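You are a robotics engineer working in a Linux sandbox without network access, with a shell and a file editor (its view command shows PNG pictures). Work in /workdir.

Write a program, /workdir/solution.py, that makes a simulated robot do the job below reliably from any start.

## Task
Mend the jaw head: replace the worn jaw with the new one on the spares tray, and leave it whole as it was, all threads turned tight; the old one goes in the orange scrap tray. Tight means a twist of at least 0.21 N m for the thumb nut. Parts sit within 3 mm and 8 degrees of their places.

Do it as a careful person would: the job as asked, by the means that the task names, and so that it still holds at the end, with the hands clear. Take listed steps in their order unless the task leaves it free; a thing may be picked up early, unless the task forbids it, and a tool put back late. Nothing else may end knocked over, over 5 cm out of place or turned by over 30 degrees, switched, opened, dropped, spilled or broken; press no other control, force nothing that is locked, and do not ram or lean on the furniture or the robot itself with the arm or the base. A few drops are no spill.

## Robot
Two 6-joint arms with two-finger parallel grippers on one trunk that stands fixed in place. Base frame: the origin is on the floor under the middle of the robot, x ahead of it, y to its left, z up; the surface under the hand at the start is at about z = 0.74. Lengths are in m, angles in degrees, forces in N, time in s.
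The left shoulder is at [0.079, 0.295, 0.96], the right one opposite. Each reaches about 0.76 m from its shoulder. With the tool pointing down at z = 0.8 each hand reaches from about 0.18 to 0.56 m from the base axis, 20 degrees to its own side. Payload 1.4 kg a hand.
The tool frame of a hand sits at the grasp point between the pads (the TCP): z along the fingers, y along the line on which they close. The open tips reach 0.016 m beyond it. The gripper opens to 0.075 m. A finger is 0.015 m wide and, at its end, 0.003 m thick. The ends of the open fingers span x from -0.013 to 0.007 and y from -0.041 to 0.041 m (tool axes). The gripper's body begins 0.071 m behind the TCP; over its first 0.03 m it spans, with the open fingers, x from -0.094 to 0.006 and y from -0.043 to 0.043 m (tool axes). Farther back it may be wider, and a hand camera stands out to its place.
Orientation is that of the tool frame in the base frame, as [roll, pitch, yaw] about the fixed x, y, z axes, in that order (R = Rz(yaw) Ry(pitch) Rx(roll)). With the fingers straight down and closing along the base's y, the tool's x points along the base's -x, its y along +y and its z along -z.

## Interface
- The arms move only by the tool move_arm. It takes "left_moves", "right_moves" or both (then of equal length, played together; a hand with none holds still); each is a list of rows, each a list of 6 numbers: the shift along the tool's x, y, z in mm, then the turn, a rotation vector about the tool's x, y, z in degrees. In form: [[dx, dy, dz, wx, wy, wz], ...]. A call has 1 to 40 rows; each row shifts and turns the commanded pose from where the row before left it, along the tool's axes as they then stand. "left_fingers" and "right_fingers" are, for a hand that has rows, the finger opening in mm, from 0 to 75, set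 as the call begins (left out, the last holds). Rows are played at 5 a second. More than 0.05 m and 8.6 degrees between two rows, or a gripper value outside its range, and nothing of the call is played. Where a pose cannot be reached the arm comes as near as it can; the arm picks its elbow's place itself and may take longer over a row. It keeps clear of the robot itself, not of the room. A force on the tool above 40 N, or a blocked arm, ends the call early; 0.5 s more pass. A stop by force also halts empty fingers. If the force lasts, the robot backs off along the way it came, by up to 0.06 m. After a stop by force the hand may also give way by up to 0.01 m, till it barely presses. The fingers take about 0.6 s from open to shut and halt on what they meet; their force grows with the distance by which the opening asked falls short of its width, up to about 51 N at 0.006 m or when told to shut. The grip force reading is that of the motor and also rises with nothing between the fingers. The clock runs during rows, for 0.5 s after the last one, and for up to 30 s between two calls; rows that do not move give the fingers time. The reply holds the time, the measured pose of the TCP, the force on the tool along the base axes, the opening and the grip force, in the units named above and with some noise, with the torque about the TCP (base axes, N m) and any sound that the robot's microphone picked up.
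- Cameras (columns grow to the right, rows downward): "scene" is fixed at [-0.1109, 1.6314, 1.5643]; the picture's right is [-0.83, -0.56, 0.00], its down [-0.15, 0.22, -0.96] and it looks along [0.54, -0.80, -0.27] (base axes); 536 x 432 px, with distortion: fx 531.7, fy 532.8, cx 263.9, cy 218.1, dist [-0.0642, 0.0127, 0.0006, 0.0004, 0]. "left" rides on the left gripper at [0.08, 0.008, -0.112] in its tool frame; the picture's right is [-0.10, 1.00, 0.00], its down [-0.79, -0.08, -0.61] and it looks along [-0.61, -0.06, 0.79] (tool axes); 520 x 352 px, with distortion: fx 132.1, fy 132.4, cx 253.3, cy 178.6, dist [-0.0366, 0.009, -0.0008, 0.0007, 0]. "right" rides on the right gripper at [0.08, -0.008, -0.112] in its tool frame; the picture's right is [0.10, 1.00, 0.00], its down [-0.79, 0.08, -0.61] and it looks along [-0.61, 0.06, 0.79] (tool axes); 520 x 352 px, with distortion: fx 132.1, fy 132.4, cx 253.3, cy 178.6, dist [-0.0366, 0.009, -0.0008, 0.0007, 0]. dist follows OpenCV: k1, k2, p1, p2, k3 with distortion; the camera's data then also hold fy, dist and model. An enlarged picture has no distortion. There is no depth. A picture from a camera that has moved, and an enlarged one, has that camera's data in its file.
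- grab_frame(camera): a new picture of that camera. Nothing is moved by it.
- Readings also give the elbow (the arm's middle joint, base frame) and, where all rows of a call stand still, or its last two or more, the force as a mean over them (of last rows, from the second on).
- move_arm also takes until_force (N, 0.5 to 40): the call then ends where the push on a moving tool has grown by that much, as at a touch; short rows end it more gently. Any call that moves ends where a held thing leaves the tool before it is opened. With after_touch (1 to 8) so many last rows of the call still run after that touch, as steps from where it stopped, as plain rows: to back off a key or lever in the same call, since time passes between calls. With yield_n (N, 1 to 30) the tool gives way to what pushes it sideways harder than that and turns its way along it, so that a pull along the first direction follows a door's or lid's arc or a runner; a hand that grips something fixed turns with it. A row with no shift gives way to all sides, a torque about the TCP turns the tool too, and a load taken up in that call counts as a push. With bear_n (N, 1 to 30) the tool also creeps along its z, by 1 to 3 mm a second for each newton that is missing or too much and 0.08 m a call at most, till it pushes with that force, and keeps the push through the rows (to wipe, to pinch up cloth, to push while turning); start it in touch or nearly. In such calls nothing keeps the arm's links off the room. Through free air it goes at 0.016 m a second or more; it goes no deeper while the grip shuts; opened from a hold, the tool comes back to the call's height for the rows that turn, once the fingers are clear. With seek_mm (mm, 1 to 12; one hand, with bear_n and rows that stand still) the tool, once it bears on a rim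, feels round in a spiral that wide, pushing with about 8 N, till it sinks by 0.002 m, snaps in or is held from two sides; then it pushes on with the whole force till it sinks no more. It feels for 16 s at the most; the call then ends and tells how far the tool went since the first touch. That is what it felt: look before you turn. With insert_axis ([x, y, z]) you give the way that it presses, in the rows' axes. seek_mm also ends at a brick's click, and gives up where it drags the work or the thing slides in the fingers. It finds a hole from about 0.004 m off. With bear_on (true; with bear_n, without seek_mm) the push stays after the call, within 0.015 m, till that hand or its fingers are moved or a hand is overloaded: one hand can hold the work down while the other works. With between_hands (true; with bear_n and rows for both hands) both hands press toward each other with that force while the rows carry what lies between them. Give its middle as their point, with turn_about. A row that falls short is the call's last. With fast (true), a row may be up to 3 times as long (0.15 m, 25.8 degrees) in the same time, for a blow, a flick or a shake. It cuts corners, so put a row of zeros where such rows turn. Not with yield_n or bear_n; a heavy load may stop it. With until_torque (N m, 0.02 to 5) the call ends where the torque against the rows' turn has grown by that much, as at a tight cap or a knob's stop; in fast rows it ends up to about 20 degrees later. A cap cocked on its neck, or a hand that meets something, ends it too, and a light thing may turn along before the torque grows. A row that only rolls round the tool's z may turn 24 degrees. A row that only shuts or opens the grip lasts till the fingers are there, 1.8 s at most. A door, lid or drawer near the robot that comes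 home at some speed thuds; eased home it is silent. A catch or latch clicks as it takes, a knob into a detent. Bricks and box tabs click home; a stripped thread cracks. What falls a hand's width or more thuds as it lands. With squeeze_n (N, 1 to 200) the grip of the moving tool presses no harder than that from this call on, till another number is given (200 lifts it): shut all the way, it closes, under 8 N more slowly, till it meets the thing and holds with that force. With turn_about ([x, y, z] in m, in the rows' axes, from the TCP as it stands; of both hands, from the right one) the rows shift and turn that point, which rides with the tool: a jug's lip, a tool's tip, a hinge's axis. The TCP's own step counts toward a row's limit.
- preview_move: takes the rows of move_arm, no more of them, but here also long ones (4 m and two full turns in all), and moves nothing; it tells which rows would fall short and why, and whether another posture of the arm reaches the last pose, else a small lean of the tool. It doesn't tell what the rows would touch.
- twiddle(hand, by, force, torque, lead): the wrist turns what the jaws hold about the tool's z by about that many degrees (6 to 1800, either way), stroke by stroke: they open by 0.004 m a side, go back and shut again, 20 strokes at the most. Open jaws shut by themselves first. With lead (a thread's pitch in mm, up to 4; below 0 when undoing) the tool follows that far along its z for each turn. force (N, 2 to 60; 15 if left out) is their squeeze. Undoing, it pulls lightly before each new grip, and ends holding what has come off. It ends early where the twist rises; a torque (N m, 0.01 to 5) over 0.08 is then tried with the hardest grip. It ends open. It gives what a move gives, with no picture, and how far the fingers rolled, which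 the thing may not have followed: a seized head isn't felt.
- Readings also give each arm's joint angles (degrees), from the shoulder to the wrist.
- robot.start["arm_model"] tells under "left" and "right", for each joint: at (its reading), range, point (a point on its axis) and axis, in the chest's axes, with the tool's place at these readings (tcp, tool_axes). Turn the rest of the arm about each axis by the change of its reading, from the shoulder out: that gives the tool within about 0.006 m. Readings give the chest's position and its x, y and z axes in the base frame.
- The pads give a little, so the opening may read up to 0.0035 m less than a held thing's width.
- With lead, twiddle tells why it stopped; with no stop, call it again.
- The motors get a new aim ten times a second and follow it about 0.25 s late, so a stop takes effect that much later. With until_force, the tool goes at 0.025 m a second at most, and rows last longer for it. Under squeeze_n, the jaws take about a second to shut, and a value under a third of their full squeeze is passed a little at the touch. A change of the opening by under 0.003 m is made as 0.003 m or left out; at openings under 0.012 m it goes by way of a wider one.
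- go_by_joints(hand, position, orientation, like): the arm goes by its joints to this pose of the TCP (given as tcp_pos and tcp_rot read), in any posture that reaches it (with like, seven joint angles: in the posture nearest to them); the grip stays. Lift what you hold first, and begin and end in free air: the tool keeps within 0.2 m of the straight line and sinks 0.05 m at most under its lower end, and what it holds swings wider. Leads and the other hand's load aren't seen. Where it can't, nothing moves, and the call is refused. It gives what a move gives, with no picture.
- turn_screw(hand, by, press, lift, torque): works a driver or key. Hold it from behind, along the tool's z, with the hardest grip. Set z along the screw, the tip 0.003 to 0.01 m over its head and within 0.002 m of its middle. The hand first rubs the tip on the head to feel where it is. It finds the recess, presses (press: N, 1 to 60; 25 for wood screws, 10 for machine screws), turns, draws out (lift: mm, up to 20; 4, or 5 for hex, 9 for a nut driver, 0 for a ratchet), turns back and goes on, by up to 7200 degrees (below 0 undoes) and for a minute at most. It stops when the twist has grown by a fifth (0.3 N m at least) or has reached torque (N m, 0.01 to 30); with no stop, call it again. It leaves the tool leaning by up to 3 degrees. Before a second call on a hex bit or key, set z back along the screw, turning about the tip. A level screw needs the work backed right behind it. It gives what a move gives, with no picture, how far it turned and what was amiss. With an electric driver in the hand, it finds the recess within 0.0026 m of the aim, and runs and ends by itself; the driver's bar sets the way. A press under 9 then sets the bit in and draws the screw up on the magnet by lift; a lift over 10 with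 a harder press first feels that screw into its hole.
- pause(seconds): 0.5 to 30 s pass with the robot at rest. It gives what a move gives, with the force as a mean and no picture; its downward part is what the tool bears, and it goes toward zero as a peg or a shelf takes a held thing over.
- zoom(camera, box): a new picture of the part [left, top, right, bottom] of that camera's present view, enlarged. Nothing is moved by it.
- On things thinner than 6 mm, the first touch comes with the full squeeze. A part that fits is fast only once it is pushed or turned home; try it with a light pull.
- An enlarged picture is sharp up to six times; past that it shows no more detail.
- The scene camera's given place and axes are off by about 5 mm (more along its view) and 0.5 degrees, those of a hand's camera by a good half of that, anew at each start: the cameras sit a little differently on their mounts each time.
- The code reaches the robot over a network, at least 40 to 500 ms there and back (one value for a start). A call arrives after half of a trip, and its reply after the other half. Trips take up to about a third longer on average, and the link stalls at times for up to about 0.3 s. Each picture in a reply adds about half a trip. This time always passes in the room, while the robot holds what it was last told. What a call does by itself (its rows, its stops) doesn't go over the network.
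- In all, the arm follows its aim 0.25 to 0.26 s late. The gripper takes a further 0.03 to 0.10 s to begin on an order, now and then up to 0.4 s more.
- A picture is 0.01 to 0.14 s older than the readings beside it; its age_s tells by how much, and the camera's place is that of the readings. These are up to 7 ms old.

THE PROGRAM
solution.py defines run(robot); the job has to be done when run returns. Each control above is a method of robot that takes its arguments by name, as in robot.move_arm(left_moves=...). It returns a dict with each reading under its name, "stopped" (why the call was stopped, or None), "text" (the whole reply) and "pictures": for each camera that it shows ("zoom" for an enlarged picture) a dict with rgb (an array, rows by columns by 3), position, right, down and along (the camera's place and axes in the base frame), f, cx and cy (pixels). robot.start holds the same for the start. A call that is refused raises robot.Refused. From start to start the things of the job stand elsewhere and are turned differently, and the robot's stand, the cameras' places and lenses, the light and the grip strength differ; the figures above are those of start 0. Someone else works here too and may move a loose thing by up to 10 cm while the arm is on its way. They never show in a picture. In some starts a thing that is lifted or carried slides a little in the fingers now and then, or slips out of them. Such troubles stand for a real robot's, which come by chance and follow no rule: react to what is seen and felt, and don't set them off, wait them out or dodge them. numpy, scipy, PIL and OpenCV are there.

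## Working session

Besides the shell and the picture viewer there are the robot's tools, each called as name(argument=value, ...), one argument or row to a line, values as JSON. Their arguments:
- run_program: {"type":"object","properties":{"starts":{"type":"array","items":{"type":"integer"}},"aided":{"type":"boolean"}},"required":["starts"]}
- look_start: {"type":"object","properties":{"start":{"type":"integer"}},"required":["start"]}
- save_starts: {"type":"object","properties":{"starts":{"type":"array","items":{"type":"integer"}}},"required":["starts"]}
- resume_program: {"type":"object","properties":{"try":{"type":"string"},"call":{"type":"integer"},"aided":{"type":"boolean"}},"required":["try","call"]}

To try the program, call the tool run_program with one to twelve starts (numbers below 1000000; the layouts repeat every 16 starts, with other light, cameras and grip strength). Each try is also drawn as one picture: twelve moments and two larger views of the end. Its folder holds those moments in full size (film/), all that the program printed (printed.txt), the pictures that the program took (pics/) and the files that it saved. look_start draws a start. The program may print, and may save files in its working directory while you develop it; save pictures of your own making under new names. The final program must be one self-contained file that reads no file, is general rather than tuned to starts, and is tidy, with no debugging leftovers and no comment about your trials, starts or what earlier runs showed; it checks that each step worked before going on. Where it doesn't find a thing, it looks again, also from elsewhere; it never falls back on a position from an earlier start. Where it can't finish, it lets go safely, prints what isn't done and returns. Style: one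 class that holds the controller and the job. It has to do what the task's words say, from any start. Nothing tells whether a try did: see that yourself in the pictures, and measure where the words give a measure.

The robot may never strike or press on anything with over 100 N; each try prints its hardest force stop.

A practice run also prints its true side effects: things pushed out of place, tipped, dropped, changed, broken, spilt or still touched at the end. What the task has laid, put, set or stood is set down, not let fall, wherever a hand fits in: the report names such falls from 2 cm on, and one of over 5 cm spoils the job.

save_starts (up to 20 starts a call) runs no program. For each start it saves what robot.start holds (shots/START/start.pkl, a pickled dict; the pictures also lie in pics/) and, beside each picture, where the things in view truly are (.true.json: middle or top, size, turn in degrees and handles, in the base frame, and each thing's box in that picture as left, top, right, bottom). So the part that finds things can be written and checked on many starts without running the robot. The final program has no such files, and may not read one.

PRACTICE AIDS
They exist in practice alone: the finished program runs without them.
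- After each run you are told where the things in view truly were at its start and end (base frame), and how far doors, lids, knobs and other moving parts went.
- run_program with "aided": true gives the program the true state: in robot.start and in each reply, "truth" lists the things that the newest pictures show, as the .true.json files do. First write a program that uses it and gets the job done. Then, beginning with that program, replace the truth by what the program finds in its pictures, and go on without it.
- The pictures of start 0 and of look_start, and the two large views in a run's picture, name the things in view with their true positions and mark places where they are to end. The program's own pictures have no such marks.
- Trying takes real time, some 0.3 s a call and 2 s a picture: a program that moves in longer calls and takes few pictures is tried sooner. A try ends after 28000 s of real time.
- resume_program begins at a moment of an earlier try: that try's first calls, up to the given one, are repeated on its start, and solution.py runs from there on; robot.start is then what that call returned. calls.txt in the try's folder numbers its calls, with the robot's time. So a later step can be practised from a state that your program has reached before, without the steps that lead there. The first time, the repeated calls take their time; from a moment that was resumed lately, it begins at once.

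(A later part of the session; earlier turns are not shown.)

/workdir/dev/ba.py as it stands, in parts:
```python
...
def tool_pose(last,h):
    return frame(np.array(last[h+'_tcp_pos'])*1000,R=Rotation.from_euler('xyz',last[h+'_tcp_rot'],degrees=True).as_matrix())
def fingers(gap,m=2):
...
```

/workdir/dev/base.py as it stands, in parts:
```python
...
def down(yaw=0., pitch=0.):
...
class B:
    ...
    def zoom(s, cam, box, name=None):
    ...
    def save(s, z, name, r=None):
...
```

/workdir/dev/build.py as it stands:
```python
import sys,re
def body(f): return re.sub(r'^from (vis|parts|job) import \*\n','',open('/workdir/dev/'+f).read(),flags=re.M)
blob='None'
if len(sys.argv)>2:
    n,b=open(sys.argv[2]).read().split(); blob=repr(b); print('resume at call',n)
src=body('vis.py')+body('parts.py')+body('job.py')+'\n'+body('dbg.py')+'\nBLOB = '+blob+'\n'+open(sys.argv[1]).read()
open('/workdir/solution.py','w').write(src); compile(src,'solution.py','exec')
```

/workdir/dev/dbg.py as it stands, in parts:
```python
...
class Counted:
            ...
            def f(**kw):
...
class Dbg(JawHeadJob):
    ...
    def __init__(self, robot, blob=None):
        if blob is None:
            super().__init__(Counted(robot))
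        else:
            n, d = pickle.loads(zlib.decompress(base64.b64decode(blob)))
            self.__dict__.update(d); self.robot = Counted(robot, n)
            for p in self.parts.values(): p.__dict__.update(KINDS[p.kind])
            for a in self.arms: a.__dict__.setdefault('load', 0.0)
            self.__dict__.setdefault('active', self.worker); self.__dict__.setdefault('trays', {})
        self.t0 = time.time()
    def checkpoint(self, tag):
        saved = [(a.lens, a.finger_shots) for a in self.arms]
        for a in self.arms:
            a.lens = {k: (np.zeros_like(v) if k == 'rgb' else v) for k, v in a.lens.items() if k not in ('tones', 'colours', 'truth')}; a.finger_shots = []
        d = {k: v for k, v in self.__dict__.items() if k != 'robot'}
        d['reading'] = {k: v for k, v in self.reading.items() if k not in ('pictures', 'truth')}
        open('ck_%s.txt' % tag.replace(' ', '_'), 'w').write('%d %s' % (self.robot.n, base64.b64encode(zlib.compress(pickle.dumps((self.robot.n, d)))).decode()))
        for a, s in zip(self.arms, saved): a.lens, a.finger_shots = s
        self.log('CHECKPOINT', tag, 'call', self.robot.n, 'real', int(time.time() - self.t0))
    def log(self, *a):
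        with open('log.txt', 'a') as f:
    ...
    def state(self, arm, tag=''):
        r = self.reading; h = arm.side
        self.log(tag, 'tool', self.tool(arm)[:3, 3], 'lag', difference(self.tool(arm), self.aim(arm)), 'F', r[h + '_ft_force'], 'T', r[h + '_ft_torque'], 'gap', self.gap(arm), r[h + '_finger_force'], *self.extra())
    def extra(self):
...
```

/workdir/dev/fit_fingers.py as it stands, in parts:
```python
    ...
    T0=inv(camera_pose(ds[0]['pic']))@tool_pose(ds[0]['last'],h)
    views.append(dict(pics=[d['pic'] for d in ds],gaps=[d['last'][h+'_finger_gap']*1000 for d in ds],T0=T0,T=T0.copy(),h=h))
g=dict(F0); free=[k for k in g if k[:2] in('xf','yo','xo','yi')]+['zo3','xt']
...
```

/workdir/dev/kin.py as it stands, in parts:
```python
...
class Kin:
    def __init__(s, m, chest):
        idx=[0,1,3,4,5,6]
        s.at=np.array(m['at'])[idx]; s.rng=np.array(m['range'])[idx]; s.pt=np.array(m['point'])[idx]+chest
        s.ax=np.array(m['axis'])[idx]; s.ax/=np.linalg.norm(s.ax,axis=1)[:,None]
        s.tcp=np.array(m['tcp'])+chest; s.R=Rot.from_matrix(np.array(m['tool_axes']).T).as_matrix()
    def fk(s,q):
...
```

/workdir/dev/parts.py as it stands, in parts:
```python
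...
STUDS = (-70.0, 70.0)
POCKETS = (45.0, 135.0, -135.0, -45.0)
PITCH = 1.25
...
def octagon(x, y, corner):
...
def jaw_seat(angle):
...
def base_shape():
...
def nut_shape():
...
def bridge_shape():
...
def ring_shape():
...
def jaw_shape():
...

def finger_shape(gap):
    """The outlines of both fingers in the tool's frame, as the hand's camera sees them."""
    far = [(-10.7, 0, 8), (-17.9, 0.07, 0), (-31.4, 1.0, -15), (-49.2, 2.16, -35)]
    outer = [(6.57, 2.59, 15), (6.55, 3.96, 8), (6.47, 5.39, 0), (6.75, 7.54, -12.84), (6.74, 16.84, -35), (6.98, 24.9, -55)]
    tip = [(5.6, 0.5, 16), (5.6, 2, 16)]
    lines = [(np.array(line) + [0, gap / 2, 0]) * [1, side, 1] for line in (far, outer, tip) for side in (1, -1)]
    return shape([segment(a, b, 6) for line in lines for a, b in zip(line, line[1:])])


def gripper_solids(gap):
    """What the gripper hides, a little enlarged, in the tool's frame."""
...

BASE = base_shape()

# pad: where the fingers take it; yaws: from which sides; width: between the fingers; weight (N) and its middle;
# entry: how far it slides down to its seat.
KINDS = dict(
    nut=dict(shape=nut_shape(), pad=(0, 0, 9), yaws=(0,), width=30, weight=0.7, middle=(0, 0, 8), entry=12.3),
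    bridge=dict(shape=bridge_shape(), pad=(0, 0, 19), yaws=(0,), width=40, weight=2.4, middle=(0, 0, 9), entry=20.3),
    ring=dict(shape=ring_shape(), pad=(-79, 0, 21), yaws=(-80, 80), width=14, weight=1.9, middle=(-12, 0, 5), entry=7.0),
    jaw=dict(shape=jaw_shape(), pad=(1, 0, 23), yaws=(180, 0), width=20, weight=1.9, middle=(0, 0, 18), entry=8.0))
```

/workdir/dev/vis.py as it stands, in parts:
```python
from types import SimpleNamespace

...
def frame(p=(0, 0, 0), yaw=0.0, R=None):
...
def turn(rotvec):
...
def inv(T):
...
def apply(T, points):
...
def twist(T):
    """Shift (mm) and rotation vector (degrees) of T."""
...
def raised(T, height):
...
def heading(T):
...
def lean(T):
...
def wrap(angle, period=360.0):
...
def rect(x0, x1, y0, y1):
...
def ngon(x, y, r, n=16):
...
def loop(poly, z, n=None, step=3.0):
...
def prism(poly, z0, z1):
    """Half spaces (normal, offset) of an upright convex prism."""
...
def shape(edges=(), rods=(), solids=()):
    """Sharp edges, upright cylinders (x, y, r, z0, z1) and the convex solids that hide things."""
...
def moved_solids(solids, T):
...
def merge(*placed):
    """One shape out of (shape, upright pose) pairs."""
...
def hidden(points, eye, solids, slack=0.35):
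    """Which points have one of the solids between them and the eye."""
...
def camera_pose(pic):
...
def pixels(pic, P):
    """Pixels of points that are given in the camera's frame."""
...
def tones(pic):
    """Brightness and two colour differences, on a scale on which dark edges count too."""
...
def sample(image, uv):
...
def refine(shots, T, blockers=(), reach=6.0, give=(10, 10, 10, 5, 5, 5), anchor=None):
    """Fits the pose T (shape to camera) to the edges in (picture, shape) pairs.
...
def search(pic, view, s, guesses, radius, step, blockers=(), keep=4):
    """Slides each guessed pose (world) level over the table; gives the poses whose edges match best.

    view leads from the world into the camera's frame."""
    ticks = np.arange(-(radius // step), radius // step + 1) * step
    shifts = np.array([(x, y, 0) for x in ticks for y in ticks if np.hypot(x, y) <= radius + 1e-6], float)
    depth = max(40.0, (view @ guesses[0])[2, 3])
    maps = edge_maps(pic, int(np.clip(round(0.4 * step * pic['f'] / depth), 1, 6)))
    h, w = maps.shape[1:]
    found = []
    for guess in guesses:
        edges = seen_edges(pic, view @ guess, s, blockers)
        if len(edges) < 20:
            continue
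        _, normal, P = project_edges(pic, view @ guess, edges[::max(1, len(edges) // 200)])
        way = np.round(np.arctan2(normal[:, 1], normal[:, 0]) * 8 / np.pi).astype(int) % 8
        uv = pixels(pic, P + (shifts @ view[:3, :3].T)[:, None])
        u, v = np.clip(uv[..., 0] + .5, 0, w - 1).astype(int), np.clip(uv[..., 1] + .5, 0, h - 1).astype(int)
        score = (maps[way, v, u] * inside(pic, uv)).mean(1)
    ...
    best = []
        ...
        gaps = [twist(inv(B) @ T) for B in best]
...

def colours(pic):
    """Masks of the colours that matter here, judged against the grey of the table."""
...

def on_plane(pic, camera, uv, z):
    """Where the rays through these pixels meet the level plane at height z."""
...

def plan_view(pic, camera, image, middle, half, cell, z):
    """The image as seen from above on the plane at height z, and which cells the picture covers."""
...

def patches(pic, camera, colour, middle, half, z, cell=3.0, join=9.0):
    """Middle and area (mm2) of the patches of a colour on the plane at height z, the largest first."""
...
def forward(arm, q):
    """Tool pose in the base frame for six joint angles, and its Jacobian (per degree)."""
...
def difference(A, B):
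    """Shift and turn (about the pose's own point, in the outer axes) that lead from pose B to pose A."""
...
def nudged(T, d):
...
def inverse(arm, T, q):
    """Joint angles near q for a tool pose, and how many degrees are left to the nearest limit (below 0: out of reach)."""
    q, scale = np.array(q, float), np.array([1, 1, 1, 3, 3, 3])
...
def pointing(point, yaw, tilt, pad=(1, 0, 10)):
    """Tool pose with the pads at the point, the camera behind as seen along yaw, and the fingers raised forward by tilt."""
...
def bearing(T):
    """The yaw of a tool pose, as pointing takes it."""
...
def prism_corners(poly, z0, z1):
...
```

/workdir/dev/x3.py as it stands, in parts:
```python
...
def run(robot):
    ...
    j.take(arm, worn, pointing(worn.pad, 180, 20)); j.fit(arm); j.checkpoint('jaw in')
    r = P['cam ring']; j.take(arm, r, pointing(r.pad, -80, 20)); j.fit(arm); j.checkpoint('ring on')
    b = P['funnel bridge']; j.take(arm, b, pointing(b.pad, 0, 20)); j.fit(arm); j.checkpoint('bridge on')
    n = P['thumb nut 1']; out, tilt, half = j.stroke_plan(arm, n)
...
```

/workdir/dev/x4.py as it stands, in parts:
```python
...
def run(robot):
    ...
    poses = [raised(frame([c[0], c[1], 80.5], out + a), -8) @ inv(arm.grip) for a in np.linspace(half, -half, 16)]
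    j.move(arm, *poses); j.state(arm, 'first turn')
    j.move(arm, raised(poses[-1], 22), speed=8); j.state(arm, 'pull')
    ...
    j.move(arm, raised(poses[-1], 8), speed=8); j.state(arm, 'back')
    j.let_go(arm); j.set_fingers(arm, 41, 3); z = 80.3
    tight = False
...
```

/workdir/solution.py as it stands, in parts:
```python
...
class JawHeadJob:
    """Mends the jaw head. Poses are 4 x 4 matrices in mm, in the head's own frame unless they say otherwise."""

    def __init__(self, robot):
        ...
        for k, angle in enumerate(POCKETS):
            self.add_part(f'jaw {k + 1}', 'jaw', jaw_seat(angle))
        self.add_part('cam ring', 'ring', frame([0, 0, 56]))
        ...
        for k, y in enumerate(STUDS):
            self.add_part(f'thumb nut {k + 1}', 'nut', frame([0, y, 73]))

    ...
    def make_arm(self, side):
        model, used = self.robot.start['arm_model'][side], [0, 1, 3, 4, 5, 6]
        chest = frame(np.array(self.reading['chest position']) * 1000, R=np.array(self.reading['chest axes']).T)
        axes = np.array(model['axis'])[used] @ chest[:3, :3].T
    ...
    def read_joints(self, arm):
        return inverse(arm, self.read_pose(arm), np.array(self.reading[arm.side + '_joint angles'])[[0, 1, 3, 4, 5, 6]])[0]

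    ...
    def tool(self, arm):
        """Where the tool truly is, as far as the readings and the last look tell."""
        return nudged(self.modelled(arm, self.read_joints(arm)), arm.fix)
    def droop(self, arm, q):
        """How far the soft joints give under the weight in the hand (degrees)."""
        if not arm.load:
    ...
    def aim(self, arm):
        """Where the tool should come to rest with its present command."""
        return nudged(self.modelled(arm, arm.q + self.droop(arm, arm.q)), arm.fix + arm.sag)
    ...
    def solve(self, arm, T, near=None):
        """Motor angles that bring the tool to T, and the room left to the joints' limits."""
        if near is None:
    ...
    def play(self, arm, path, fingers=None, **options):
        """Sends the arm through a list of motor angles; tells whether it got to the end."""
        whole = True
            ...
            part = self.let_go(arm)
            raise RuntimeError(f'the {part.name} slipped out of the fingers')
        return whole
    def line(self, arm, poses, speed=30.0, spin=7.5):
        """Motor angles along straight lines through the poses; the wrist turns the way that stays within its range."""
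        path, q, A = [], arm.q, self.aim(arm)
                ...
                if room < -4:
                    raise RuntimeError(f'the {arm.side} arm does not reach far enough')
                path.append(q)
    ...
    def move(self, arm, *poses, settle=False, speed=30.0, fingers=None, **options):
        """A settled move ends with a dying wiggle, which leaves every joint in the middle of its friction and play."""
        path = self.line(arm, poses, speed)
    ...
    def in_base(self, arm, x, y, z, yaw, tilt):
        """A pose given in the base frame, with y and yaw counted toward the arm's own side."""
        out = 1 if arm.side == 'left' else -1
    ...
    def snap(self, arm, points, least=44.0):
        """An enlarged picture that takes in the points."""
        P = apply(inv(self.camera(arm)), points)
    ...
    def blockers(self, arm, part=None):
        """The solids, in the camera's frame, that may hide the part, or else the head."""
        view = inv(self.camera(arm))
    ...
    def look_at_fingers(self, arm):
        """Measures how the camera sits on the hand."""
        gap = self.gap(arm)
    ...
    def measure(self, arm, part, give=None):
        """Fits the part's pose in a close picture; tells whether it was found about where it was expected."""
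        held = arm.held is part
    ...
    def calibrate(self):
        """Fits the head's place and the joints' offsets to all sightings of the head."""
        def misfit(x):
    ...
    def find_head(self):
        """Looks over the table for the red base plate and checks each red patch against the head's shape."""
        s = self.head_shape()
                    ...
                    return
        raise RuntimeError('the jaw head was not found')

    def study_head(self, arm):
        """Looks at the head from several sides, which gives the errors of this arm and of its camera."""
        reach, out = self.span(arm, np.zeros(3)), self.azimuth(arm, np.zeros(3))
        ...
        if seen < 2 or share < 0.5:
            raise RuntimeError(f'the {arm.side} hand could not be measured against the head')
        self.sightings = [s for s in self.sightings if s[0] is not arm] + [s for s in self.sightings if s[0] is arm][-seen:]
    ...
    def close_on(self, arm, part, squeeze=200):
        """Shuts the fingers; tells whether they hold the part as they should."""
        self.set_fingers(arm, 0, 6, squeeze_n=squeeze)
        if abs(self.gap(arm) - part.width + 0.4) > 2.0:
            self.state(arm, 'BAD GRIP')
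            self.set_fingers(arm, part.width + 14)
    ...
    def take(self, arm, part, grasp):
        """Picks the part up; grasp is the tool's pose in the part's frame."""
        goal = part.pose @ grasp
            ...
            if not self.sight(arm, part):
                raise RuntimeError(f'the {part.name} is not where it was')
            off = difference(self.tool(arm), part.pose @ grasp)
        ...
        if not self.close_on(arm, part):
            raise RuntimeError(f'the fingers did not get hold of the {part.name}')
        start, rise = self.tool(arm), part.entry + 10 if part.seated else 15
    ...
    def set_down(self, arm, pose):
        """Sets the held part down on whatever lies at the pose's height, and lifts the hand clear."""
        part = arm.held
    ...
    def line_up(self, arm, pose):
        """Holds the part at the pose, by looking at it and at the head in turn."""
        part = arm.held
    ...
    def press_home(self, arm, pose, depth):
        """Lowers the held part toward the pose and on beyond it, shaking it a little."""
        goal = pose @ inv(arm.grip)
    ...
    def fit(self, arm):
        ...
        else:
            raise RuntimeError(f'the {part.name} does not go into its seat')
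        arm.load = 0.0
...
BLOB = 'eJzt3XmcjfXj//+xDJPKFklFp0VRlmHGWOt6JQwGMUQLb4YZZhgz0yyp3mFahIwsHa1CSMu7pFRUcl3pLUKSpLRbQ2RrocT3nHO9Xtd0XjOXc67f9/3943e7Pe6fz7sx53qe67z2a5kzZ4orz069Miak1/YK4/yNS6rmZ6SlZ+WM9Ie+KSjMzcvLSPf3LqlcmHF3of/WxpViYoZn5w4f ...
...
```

View /tmp/s.png

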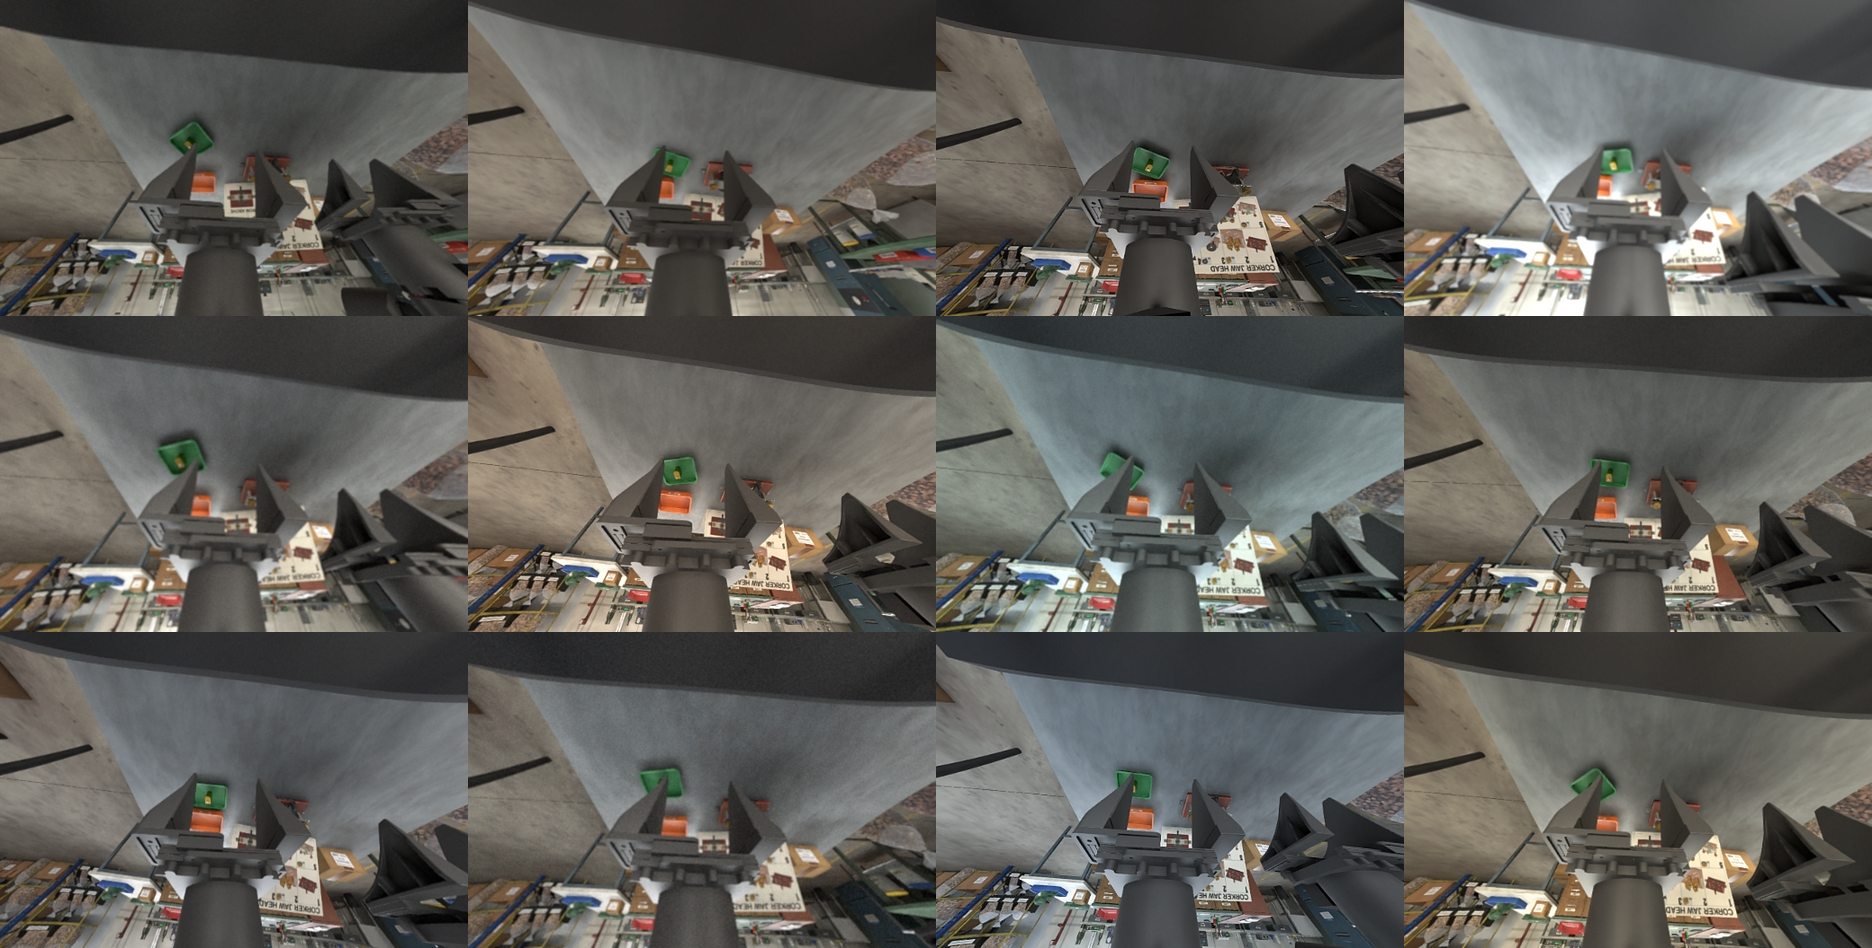

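```bash
cd /workdir; cp dev/job.py dev/job_old.py; python3 - <<'E'
import re
p=open('dev/parts.py').read()
i=p.index('def finger_shape')
p=p[:i]+'''def tray_shape(x, y, z):
    edges = [loop(octagon(x, y, 8), z, step=5), loop(octagon(x - 4, y - 4, 6), z, step=5)]
    walls = [rect(-x, x, y - 4, y), rect(-x, x, -y, 4 - y), rect(x - 4, x, -y, y), rect(-x, 4 - x, -y, y)]
    return shape(edges, [], [prism(wall, 0, z) for wall in walls])


'''+p[i:]
i=p.index('BASE = base_shape()')
p=p[:i]+'''BASE = base_shape()
HEAD_BOX = np.array([[-88.0, -114, 0], [78, 114, 95]])
TRAY_FLOOR = 4.0

# period: the turn after which it looks the same; pad: where the fingers take it; yaws: from which sides;
# width: between the fingers; weight (N) and its middle; entry: how far it slides down to its seat.
KINDS = dict(
    nut=dict(shape=nut_shape(), period=1, pad=(0, 0, 9), yaws=(0,), width=30, weight=0.7, middle=(0, 0, 8), entry=12.3),
    bridge=dict(shape=bridge_shape(), period=180, pad=(0, 0, 19), yaws=(0, 180), width=40, weight=2.4, middle=(0, 0, 9), entry=20.3),
    ring=dict(shape=ring_shape(), period=360, pad=(-79, 0, 21), yaws=(-80, 80), width=14, weight=1.9, middle=(-12, 0, 5), entry=7.0),
    jaw=dict(shape=jaw_shape(), period=360, pad=(1, 0, 23), yaws=(180, 0), width=20, weight=1.9, middle=(0, 0, 18), entry=8.0),
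    orange=dict(shape=tray_shape(75, 60, 30), period=180),
    green=dict(shape=tray_shape(65, 55, 16), period=180))
'''
open('dev/parts.py','w').write(p)

v=open('dev/vis.py').read()
i=v.index('def on_plane'); k=v.index('def plan_view')
v=v[:i]+'''def plain(pic):
    """Mask of the pixels that are smooth and nearly grey, as the bare table is."""
    t = cv2.GaussianBlur(tones(pic), (0, 0), 1.0)
    slope = np.hypot(cv2.Sobel(t, -1, 1, 0), cv2.Sobel(t, -1, 0, 1)).max(2) / 8
    return (slope < 0.022) & ~np.any(list(colours(pic).values()), axis=0)

'''+v[k:]
v+='''

def box_of(s):
    return np.array([[*s['edges'][:, :2].min(0), 0], s['edges'][:, :3].max(0)])

def box_distance(points, pose, box):
    local = apply(inv(pose), points)
    return np.linalg.norm(local - np.clip(local, *box), axis=-1)

def lattice(radius, step):
    """Level shifts on a square grid within the radius."""
    ticks = np.arange(-(radius // step), radius // step + 1) * step
    return np.array([(x, y, 0) for x in ticks for y in ticks if np.hypot(x, y) <= radius + 1e-6], float)
'''
v=v.replace('''    ticks = np.arange(-(radius // step), radius // step + 1) * step
    shifts = np.array([(x, y, 0) for x in ticks for y in ticks if np.hypot(x, y) <= radius + 1e-6], float)
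    depth''','''    shifts = lattice(radius, step)
    depth''')
open('dev/vis.py','w').write(v)
E
cat > dev/job.py <<'E'
from parts import *

SIDES = ('left', 'right')
STIFFNESS = np.array([80.0, 80, 80, 10, 10, 10])
WIGGLE = np.array([0.8, 0.7, -0.9, 1.5, 1.5, 1.5])
STROKES = ((10, 85), (15, 72), (20, 60), (25, 55), (28, 48), (32, 40))
TILTS = (20, 12, 28, 4, 36, 43)
MAP_HALF, MAP_CELL = 450, 5
TRAVEL_HEIGHT = 135
NUT_OPENING = 42
TIGHT, TWIST_AIMED = 0.21, 0.34


class JawHeadJob:
    """Mends the jaw head. Poses are 4 x 4 matrices in mm, in the head's own frame unless they say otherwise."""

    def __init__(self, robot):
        self.robot = robot
        self.reading = robot.start
        self.head = frame([0, 0, 740])
        self.arms = [self.make_arm(side) for side in SIDES]
        self.worker = self.active = self.worn = None
        self.sightings = []
        self.bare = np.zeros((2 * MAP_HALF // MAP_CELL + 1,) * 2, bool)
        self.parts = []
        self.jaws = [self.add_part(f'jaw {k + 1}', 'jaw', jaw_seat(angle)) for k, angle in enumerate(POCKETS)]
        self.ring = self.add_part('cam ring', 'ring', frame([0, 0, 56]))
        self.bridge = self.add_part('funnel bridge', 'bridge', frame([0, 0, 65]))
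        self.nuts = [self.add_part(f'thumb nut {k + 1}', 'nut', frame([0, y, 73])) for k, y in enumerate(STUDS)]
        self.new = self.add_part('new jaw', 'jaw')
        self.spares = self.add_part('spares tray', 'green')
        self.scrap = self.add_part('scrap tray', 'orange')

    def add_part(self, name, kind, seat=None):
        part = SimpleNamespace(name=name, kind=kind, seat=seat, pose=seat, seated=seat is not None, lost=seat is None,
                               patch=0.0, box=box_of(KINDS[kind]['shape']), **KINDS[kind])
        self.parts.append(part)
        return part

    def make_arm(self, side):
        model, used = self.robot.start['arm_model'][side], [0, 1, 3, 4, 5, 6]
        chest = frame(np.array(self.reading['chest position']) * 1000, R=np.array(self.reading['chest axes']).T)
        axes = np.array(model['axis'])[used] @ chest[:3, :3].T
        tcp = chest @ frame(np.array(model['tcp']) * 1000, R=np.array(model['tool_axes']).T)
        arm = SimpleNamespace(side=side, rest=np.array(model['at'])[used], limits=np.array(model['range'])[used],
                              points=apply(chest, np.array(model['point'])[used] * 1000),
                              axes=axes / np.linalg.norm(axes, axis=1)[:, None],
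                              tcp=frame(tcp[:3, 3], R=Rotation.from_matrix(tcp[:3, :3]).as_matrix()),
                              offsets=np.zeros(6), fix=np.zeros(6), sag=np.zeros(6), held=None, grip=None, load=0.0,
                              finger_shots=[], measured=False)
        arm.command = self.read_pose(arm)
        arm.q = self.read_joints(arm)
        arm.lens = dict(self.robot.start['pictures'][side])
        arm.mount = arm.given_mount = inv(camera_pose(arm.lens)) @ arm.command
        return arm

    # ------------------------------------------------------------ readings

    def read_pose(self, arm):
        R = Rotation.from_euler('xyz', self.reading[arm.side + '_tcp_rot'], degrees=True).as_matrix()
        return frame(np.array(self.reading[arm.side + '_tcp_pos']) * 1000, R=R)

    def read_joints(self, arm):
        return inverse(arm, self.read_pose(arm), np.array(self.reading[arm.side + '_joint angles'])[[0, 1, 3, 4, 5, 6]])[0]

    def gap(self, arm):
        return self.reading[arm.side + '_finger_gap'] * 1000

    def torque(self, arm):
        """The torque on the tool about the vertical (N m); a nut that resists tightening makes it positive."""
        return self.reading[arm.side + '_ft_torque'][2]

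    def modelled(self, arm, q):
        return inv(self.head) @ forward(arm, q + arm.offsets)[0]

    def tool(self, arm):
        """Where the tool truly is, as far as the readings and the last look tell."""
        return nudged(self.modelled(arm, self.read_joints(arm)), arm.fix)

    def droop(self, arm, q):
        """How far the soft joints give under the weight in the hand (degrees)."""
        if not arm.load:
            return np.zeros(6)
        T, J = forward(arm, q)
        force = np.array([0, 0, -arm.load])
        moment = np.cross(T[:3, :3] @ apply(arm.grip, arm.held.middle), force)
        return np.degrees((np.degrees(J[:3].T @ force) + J[3:].T @ moment) / 1000 / STIFFNESS)

    def aim(self, arm):
        """Where the tool should come to rest with its present command."""
        return nudged(self.modelled(arm, arm.q + self.droop(arm, arm.q)), arm.fix + arm.sag)

    def lag(self, arm):
        return difference(self.tool(arm), self.aim(arm))

    def camera(self, arm):
        return self.tool(arm) @ inv(arm.mount)

    def azimuth(self, arm, point):
        d = np.asarray(point)[:3] - apply(inv(self.head), arm.points[0])
        return np.degrees(np.arctan2(d[1], d[0]))

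    def span(self, arm, point):
        return np.linalg.norm((np.asarray(point)[:3] - apply(inv(self.head), arm.points[0]))[:2])

    def place_of(self, part):
        return next((self.tool(arm) @ arm.grip for arm in self.arms if arm.held is part), part.pose)

    # ------------------------------------------------------------ moving

    def solve(self, arm, T, near=None):
        """Motor angles that bring the tool to T, and the room left to the joints' limits."""
        if near is None:
            swing = wrap(self.azimuth(arm, T[:3, 3]) + heading(self.head))
            roll = wrap(bearing(T) + heading(self.head) - swing)
            near = np.array([swing * arm.axes[0, 2], 25, 70, 60, 90, roll * np.sign(arm.axes[5, 2])])
        q, room = inverse(arm, self.head @ nudged(T, -arm.fix - arm.sag), near + arm.offsets)
        return q - arm.offsets - self.droop(arm, q), room

    def play(self, arm, path, fingers=None, **options):
        """Sends the arm through a list of motor angles; tells whether it got to the end."""
        whole = True
        for start in range(0, len(path), 40):
            rows, pose = [], arm.command
            for q in path[start:start + 40]:
                step = forward(arm, q)[0]
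                rows.append([float(v) for v in twist(inv(pose) @ step)])
                pose = step
            if fingers is not None:
                options[arm.side + '_fingers'] = float(fingers)
            self.reading = self.robot.move_arm(**{arm.side + '_moves': rows}, **options)
            arm.command, arm.q = pose, q
            if self.reading['stopped'] or 'out of reach' in self.reading['text']:
                arm.command, arm.q, whole = self.read_pose(arm), self.read_joints(arm), False
                break
        if arm.held is not None and self.gap(arm) < arm.held.width - 5:
            part = self.let_go(arm)
            part.lost = True
            raise RuntimeError(f'the {part.name} slipped out of the fingers')
        return whole

    def line(self, arm, poses, speed=30.0, spin=7.5):
        """Motor angles along straight lines through the poses; the wrist turns the way that stays within its range."""
        path, q, A = [], arm.q, self.aim(arm)
        for B in poses:
            out = [self.azimuth(arm, T[:3, 3]) for T in (A, B)]
            swing = wrap(bearing(B) - out[1]) - wrap(bearing(A) - out[0]) + wrap(out[1] - out[0])
            rest = difference(frame(yaw=-swing) @ B, A)[3:]
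            shift = B[:3, 3] - A[:3, 3]
            n = int(np.ceil(max(np.linalg.norm(shift) / speed, np.hypot(swing, np.linalg.norm(rest)) / spin, 1e-3)))
            for s in np.arange(1, n + 1) / n:
                R = frame(yaw=s * swing) @ turn(s * rest) @ A
                q, room = self.solve(arm, frame(A[:3, 3] + s * shift, R=R[:3, :3]), q)
                if room < -4:
                    raise RuntimeError(f'the {arm.side} arm does not reach far enough')
                path.append(q)
            A = B
        return path

    def move(self, arm, *poses, settle=False, speed=30.0, fingers=None, **options):
        """A settled move ends with a dying wiggle, which leaves every joint in the middle of its friction and play."""
        path = self.line(arm, poses, speed)
        path.append(path[-1])
        if settle:
            path += [path[-1] + WIGGLE * size * (-1) ** k for k, size in enumerate(np.linspace(1.5, 0.2, 16))] + [path[-1]] * 2
        done = self.play(arm, path, fingers, **options)
        if done and settle:
            lag = self.lag(arm)
            arm.sag = arm.sag + lag * (1.0 if np.linalg.norm(lag[:3]) > 2.0 else 0.4)
        return done

    def set_fingers(self, arm, opening, rows=4, **options):
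        self.play(arm, [arm.q] * rows, opening, **options)

    def in_base(self, arm, x, y, z, yaw, tilt):
        """A pose given in the base frame, with y and yaw counted toward the arm's own side."""
        out = 1 if arm.side == 'left' else -1
        return inv(self.head) @ pointing([x, out * y, z], out * yaw, tilt)

    def call_up(self, arm):
        """Makes this arm the one at work: the other makes way, and an arm that has not worked yet is measured."""
        if self.active is not arm:
            if self.active is not None:
                self.park(self.active)
            self.active = arm
        if not arm.measured:
            self.study_head(arm)

    def travel(self, arm, goal, **options):
        """Up to a safe height, across and down."""
        start = self.aim(arm)
        ends = [raised(T, max(0, TRAVEL_HEIGHT - T[2, 3])) for T in (start, goal)]
        near = np.linalg.norm((goal - start)[:2, 3]) < 15 and abs(wrap(bearing(goal) - bearing(start))) < 10
        if not self.move(arm, *([] if near else ends), goal, **options):
            raise RuntimeError(f'the {arm.side} arm was stopped on its way')

    def park(self, arm):
        self.travel(arm, self.in_base(arm, 290, 400, 960, 10, 20))

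    # ------------------------------------------------------------ looking

    def snap(self, arm, points, least=44.0):
        """An enlarged picture that takes in the points."""
        P = apply(inv(self.camera(arm)), points)
        uv = pixels(arm.lens, P[P[:, 2] > 15] if (P[:, 2] > 15).any() else np.array([[0, 0, 1.0]]))
        size = np.array(arm.lens['rgb'].shape[1::-1], float)
        low, high = np.clip(uv.min(0), 0, size), np.clip(uv.max(0), 0, size)
        half = size / size[0] * np.clip(((high - low + 6) / 2 * size[0] / size).max(), least, size[0] / 2)
        middle = np.clip((low + high) / 2, half, size - half)
        box = [int(round(v)) for v in (*(middle - half), *(middle + half))]
        return self.robot.zoom(camera=arm.side, box=box)['pictures']['zoom']

    def wide(self, arm):
        return self.robot.grab_frame(camera=arm.side)['pictures'][arm.side]

    def blockers(self, arm, part=None):
        """The solids, in the camera's frame, that may hide the part, or else the head."""
        view = inv(self.camera(arm))
        solids = moved_solids(gripper_solids(self.gap(arm)), arm.mount)
        if part is not None:
            solids += moved_solids(BASE['solids'], view)
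        for other in self.parts:
            if other is not part and not other.lost and (part is not None or not other.seated):
                solids += moved_solids(other.shape['solids'], view @ self.place_of(other))
        return solids

    def head_shape(self):
        return merge((BASE, np.eye(4)), *[(p.shape, p.pose) for p in self.parts if p.seated and not p.lost])

    def fits(self, pic, view, s, guesses, blockers, radius, step, keep=4, **options):
        """The fits that start from the search's likeliest poses, the best first: pose (world), share, count."""
        reach = float(np.clip(1.2 * step * pic['f'] / max(40, (view @ guesses[0])[2, 3]), 3, 12))
        found = [refine([(pic, s)], view @ T, blockers, reach, **options) for T in search(pic, view, s, guesses, radius, step, blockers, keep)]
        found = sorted(found, key=lambda f: -f[1] * f[2] / (f[2] + 15))
        return [(inv(view) @ T, share, count) for T, share, count in found] or [(guesses[0], 0.0, 0)]

    def look_at_head(self, arm, doubt=0.0, note=False):
        """Measures where the tool truly is from a picture of the head, and gives that picture."""
        s = self.head_shape()
        pic = self.snap(arm, prism_corners(rect(-62, 78, -100, 100), 0, 90))
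        view, blockers = inv(self.camera(arm)), self.blockers(arm)
        T, share, count = refine([(pic, s)], view, blockers, 7)
        if share < 0.75 or doubt:
            guesses = [frame([0, 0, z], yaw) for z in (-9, 0, 9) for yaw in (-4, 0, 4)]
            found, *quality = self.fits(pic, view, s, guesses, blockers, max(doubt, 16), 4)[0]
            if quality[0] > share:
                T, (share, count) = view @ found, quality
        self.log('head', arm.side, round(share, 2), count, twist(inv(view) @ T))
        self.show('head', pic, T, s, blockers)
        if share < 0.66 or count < 100:
            return None
        q = self.read_joints(arm)
        if note:
            self.sightings.append((arm, q, inv(T)))
            self.calibrate()
        arm.fix = difference(inv(T) @ arm.mount, self.modelled(arm, q))
        return pic

    def look_at_fingers(self, arm):
        """Measures how the camera sits on the hand."""
        gap = self.gap(arm)
        pic = self.snap(arm, apply(self.tool(arm), [[6, y * (gap / 2 + 14), z] for y in (-1, 1) for z in (26, -42)]))
        arm.finger_shots.append((pic, finger_shape(gap)))
        starts = [arm.mount] + [arm.given_mount @ frame(d) for d in ([3, 0, -4], [-3, 0, 4], [3, 0, 2], [-3, 0, -2], [0, 3, 0], [0, -3, 0])]
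        fits = [refine(arm.finger_shots, T, reach=12, give=(3, 3, 4, .3, .3, .3), anchor=arm.given_mount) for T in starts]
        arm.mount, share, _ = max(fits, key=lambda f: f[1])
        self.log('fingers', arm.side, round(share, 2), twist(inv(arm.given_mount) @ arm.mount))
        return share

    def close_up(self, arm, part, pose, margin):
        corners = apply(pose, part.shape['edges'][:, :3])
        return self.snap(arm, np.vstack([corners + d for d in margin * np.vstack([np.eye(3), -np.eye(3)])]))

    def measure(self, arm, part, give=None):
        """Fits the part's pose in a close picture; tells whether it was found about where it was expected."""
        held = arm.held is part
        view, blockers, guess = inv(self.camera(arm)), self.blockers(arm, part), self.place_of(part)
        give = np.array(give or ((5, 5, 5, 5, 5, 5) if held else (8, 8, 5, 1, 1, 8)), float)
        if part.kind == 'nut':
            give[5] = 0.01
        pic = self.close_up(arm, part, guess, 6)
        T, share, count = refine([(pic, part.shape)], view @ guess, blockers, 10, give)
        if share < 0.8:
            swings = (0,) if part.kind == 'nut' else (-8, 0, 8)
            guesses = [raised(guess, z) @ frame(yaw=a) for z in (-8, -4, 0, 4, 8) for a in swings]
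            found, *quality = self.fits(pic, view, part.shape, guesses, blockers, min(14, 2 * give[0]), 2, give=give)[0]
            if quality[0] > share + 0.03:
                T, (share, count) = view @ found, quality
        self.log('measure', part.name, round(share, 2), count, twist(inv(view @ guess) @ T), 'at', twist(inv(view) @ T))
        self.show(part.name, pic, T, part.shape, blockers)
        if share < 0.6 or count < 20:
            return False
        part.pose = inv(view) @ T
        if held:
            arm.grip = inv(arm.mount) @ T
        return True

    def calibrate(self):
        """Fits the head's place and the joints' offsets to all sightings of the head."""
        def misfit(x):
            head = frame(x[:3], x[3])
            rows = [x[4:] / 2.0, [(x[2] - 740) / 5.0]]
            for arm, q, camera in self.sightings:
                offsets = x[4 + 6 * SIDES.index(arm.side):][:6]
                rows.append(difference(head @ camera @ arm.mount, forward(arm, q + offsets)[0]) / [1, 1, 1, .2, .2, .2])
            return np.concatenate(rows)

        x = least_squares(misfit, np.r_[self.head[:3, 3], heading(self.head), self.arms[0].offsets, self.arms[1].offsets], method='lm').x
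        self.head = frame(x[:3], x[3])
        for k, arm in enumerate(self.arms):
            arm.offsets, arm.fix = x[4 + 6 * k:10 + 6 * k], np.zeros(6)
        self.log('calib', x, np.abs(misfit(x)[13:]).max())

    # ------------------------------------------------------------ getting to know the bench

    def find_head(self):
        """Looks over the table for the red base plate and checks each red patch against the head's shape."""
        s = self.head_shape()
        for y, yaw in ((230, -10), (330, 15), (160, -35)):
            for arm in self.arms:
                self.move(arm, self.in_base(arm, 330, y, 990, yaw, 22))
            patches_seen = []
            for arm in self.arms:
                red = patches(self.wide(arm), self.camera(arm), 'red', [450, 0], 520, 20, cell=5, join=45)
                patches_seen += [(self.span(arm, p), arm, p) for p, area in red if 3000 < area < 40000 and self.span(arm, p) < 620]
            for _, arm, p in sorted(patches_seen, key=lambda f: f[0])[:3]:
                pic = self.snap(arm, prism_corners(rect(-135, 135, -135, 135), 0, 60) + [p[0], p[1], 0])
                view, blockers = inv(self.camera(arm)), self.blockers(arm)
                rough = self.fits(pic, view, s, [frame([p[0], p[1], 0], a) for a in range(0, 360, 6)], blockers, 54, 6)[0]
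                guesses = [frame([*rough[0][:2, 3], z], heading(rough[0]) + a) for z in (-20, -10, 0, 10, 20) for a in (-3, 0, 3)]
                found, share, count = max(rough, self.fits(pic, view, s, guesses, blockers, 28, 4)[0], key=lambda f: f[1])
                self.log('find', arm.side, p, share, count, twist(found))
                self.show('find', pic, view @ found, s, blockers)
                if share > 0.66 and count > 150:
                    self.sightings.append((arm, self.read_joints(arm), inv(view @ found)))
                    self.head = self.head @ frame([*found[:2, 3], 0], heading(found))
                    self.calibrate()
                    return
        raise RuntimeError('the jaw head was not found')

    def study_head(self, arm):
        """Looks at the head from several sides, which gives the errors of this arm and of its camera."""
        reach, out = self.span(arm, np.zeros(3)), self.azimuth(arm, np.zeros(3))
        if reach < 530:
            stands = [(-40, 0, 190, 0, 20), (0, 10, 160, 50, 20), (0, -10, 160, -50, 20), (-90, 0, 150, 0, 15)]
        else:
            stands = [(430 - reach, 0, 220, 0, 20), (470 - reach, -50, 170, 20, 28), (440 - reach, 60, 170, -25, 22)]
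        seen, share, arm.finger_shots = 0, 0.0, []
        for k, (x, y, z, yaw, tilt) in enumerate(stands):
            self.travel(arm, frame(yaw=out) @ pointing([x, y, z], yaw, tilt), settle=True, fingers=(60, 30, 45, 75)[k])
            share = self.look_at_fingers(arm)
            if self.look_at_head(arm, doubt=0 if seen else 40, note=True) is not None:
                seen += 1
                self.scan(arm)
        if seen < 2 or share < 0.5:
            raise RuntimeError(f'the {arm.side} hand could not be measured against the head')
        self.sightings = [s for s in self.sightings if s[0] is not arm] + [s for s in self.sightings if s[0] is arm][-seen:]
        self.calibrate()
        arm.measured = True

    def scan(self, arm):
        """Notes where the table is bare, and about where the trays stand, by their colours."""
        pic, camera = self.wide(arm), self.camera(arm)
        mask, seen, grid = plan_view(pic, camera, plain(pic), (0, 0), MAP_HALF, MAP_CELL, 0)
        mask = (mask > 0.9) & seen & (np.linalg.norm(grid - camera[:3, 3], axis=-1) < 2.2 * camera[2, 3])
        mask[mask] = ~hidden(grid[mask], camera[:3, 3], moved_solids(gripper_solids(self.gap(arm)), self.tool(arm)))
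        labels = cv2.connectedComponents(mask.astype(np.uint8), connectivity=4)[1]
        beside_head = labels[mask & (box_distance(grid, np.eye(4), HEAD_BOX) < 60)]
        if len(beside_head):
            self.bare |= labels == np.bincount(beside_head).argmax()
        for tray in (self.spares, self.scrap):
            for middle, area in patches(pic, camera, tray.kind, (0, 0), MAP_HALF + 100, 10, cell=5, join=25):
                if tray.lost and max(tray.patch, 2500) < area < 40000 and min(self.span(a, middle) for a in self.arms) < 720:
                    tray.pose, tray.patch = frame([*middle[:2], 0]), area
                    self.log('patch', tray.name, middle, area)
        self.show('scan', pic, inv(camera), BASE, [])

    def survey(self):
        if self.worker is None:
            self.find_head()
            self.worker, self.active = sorted(self.arms, key=lambda arm: self.span(arm, np.zeros(3)))
        self.call_up(self.worker)
        for arm in self.arms:
            for y in (0, 150, 300):
                if self.spares.pose is None or self.scrap.pose is None:
                    self.call_up(arm)
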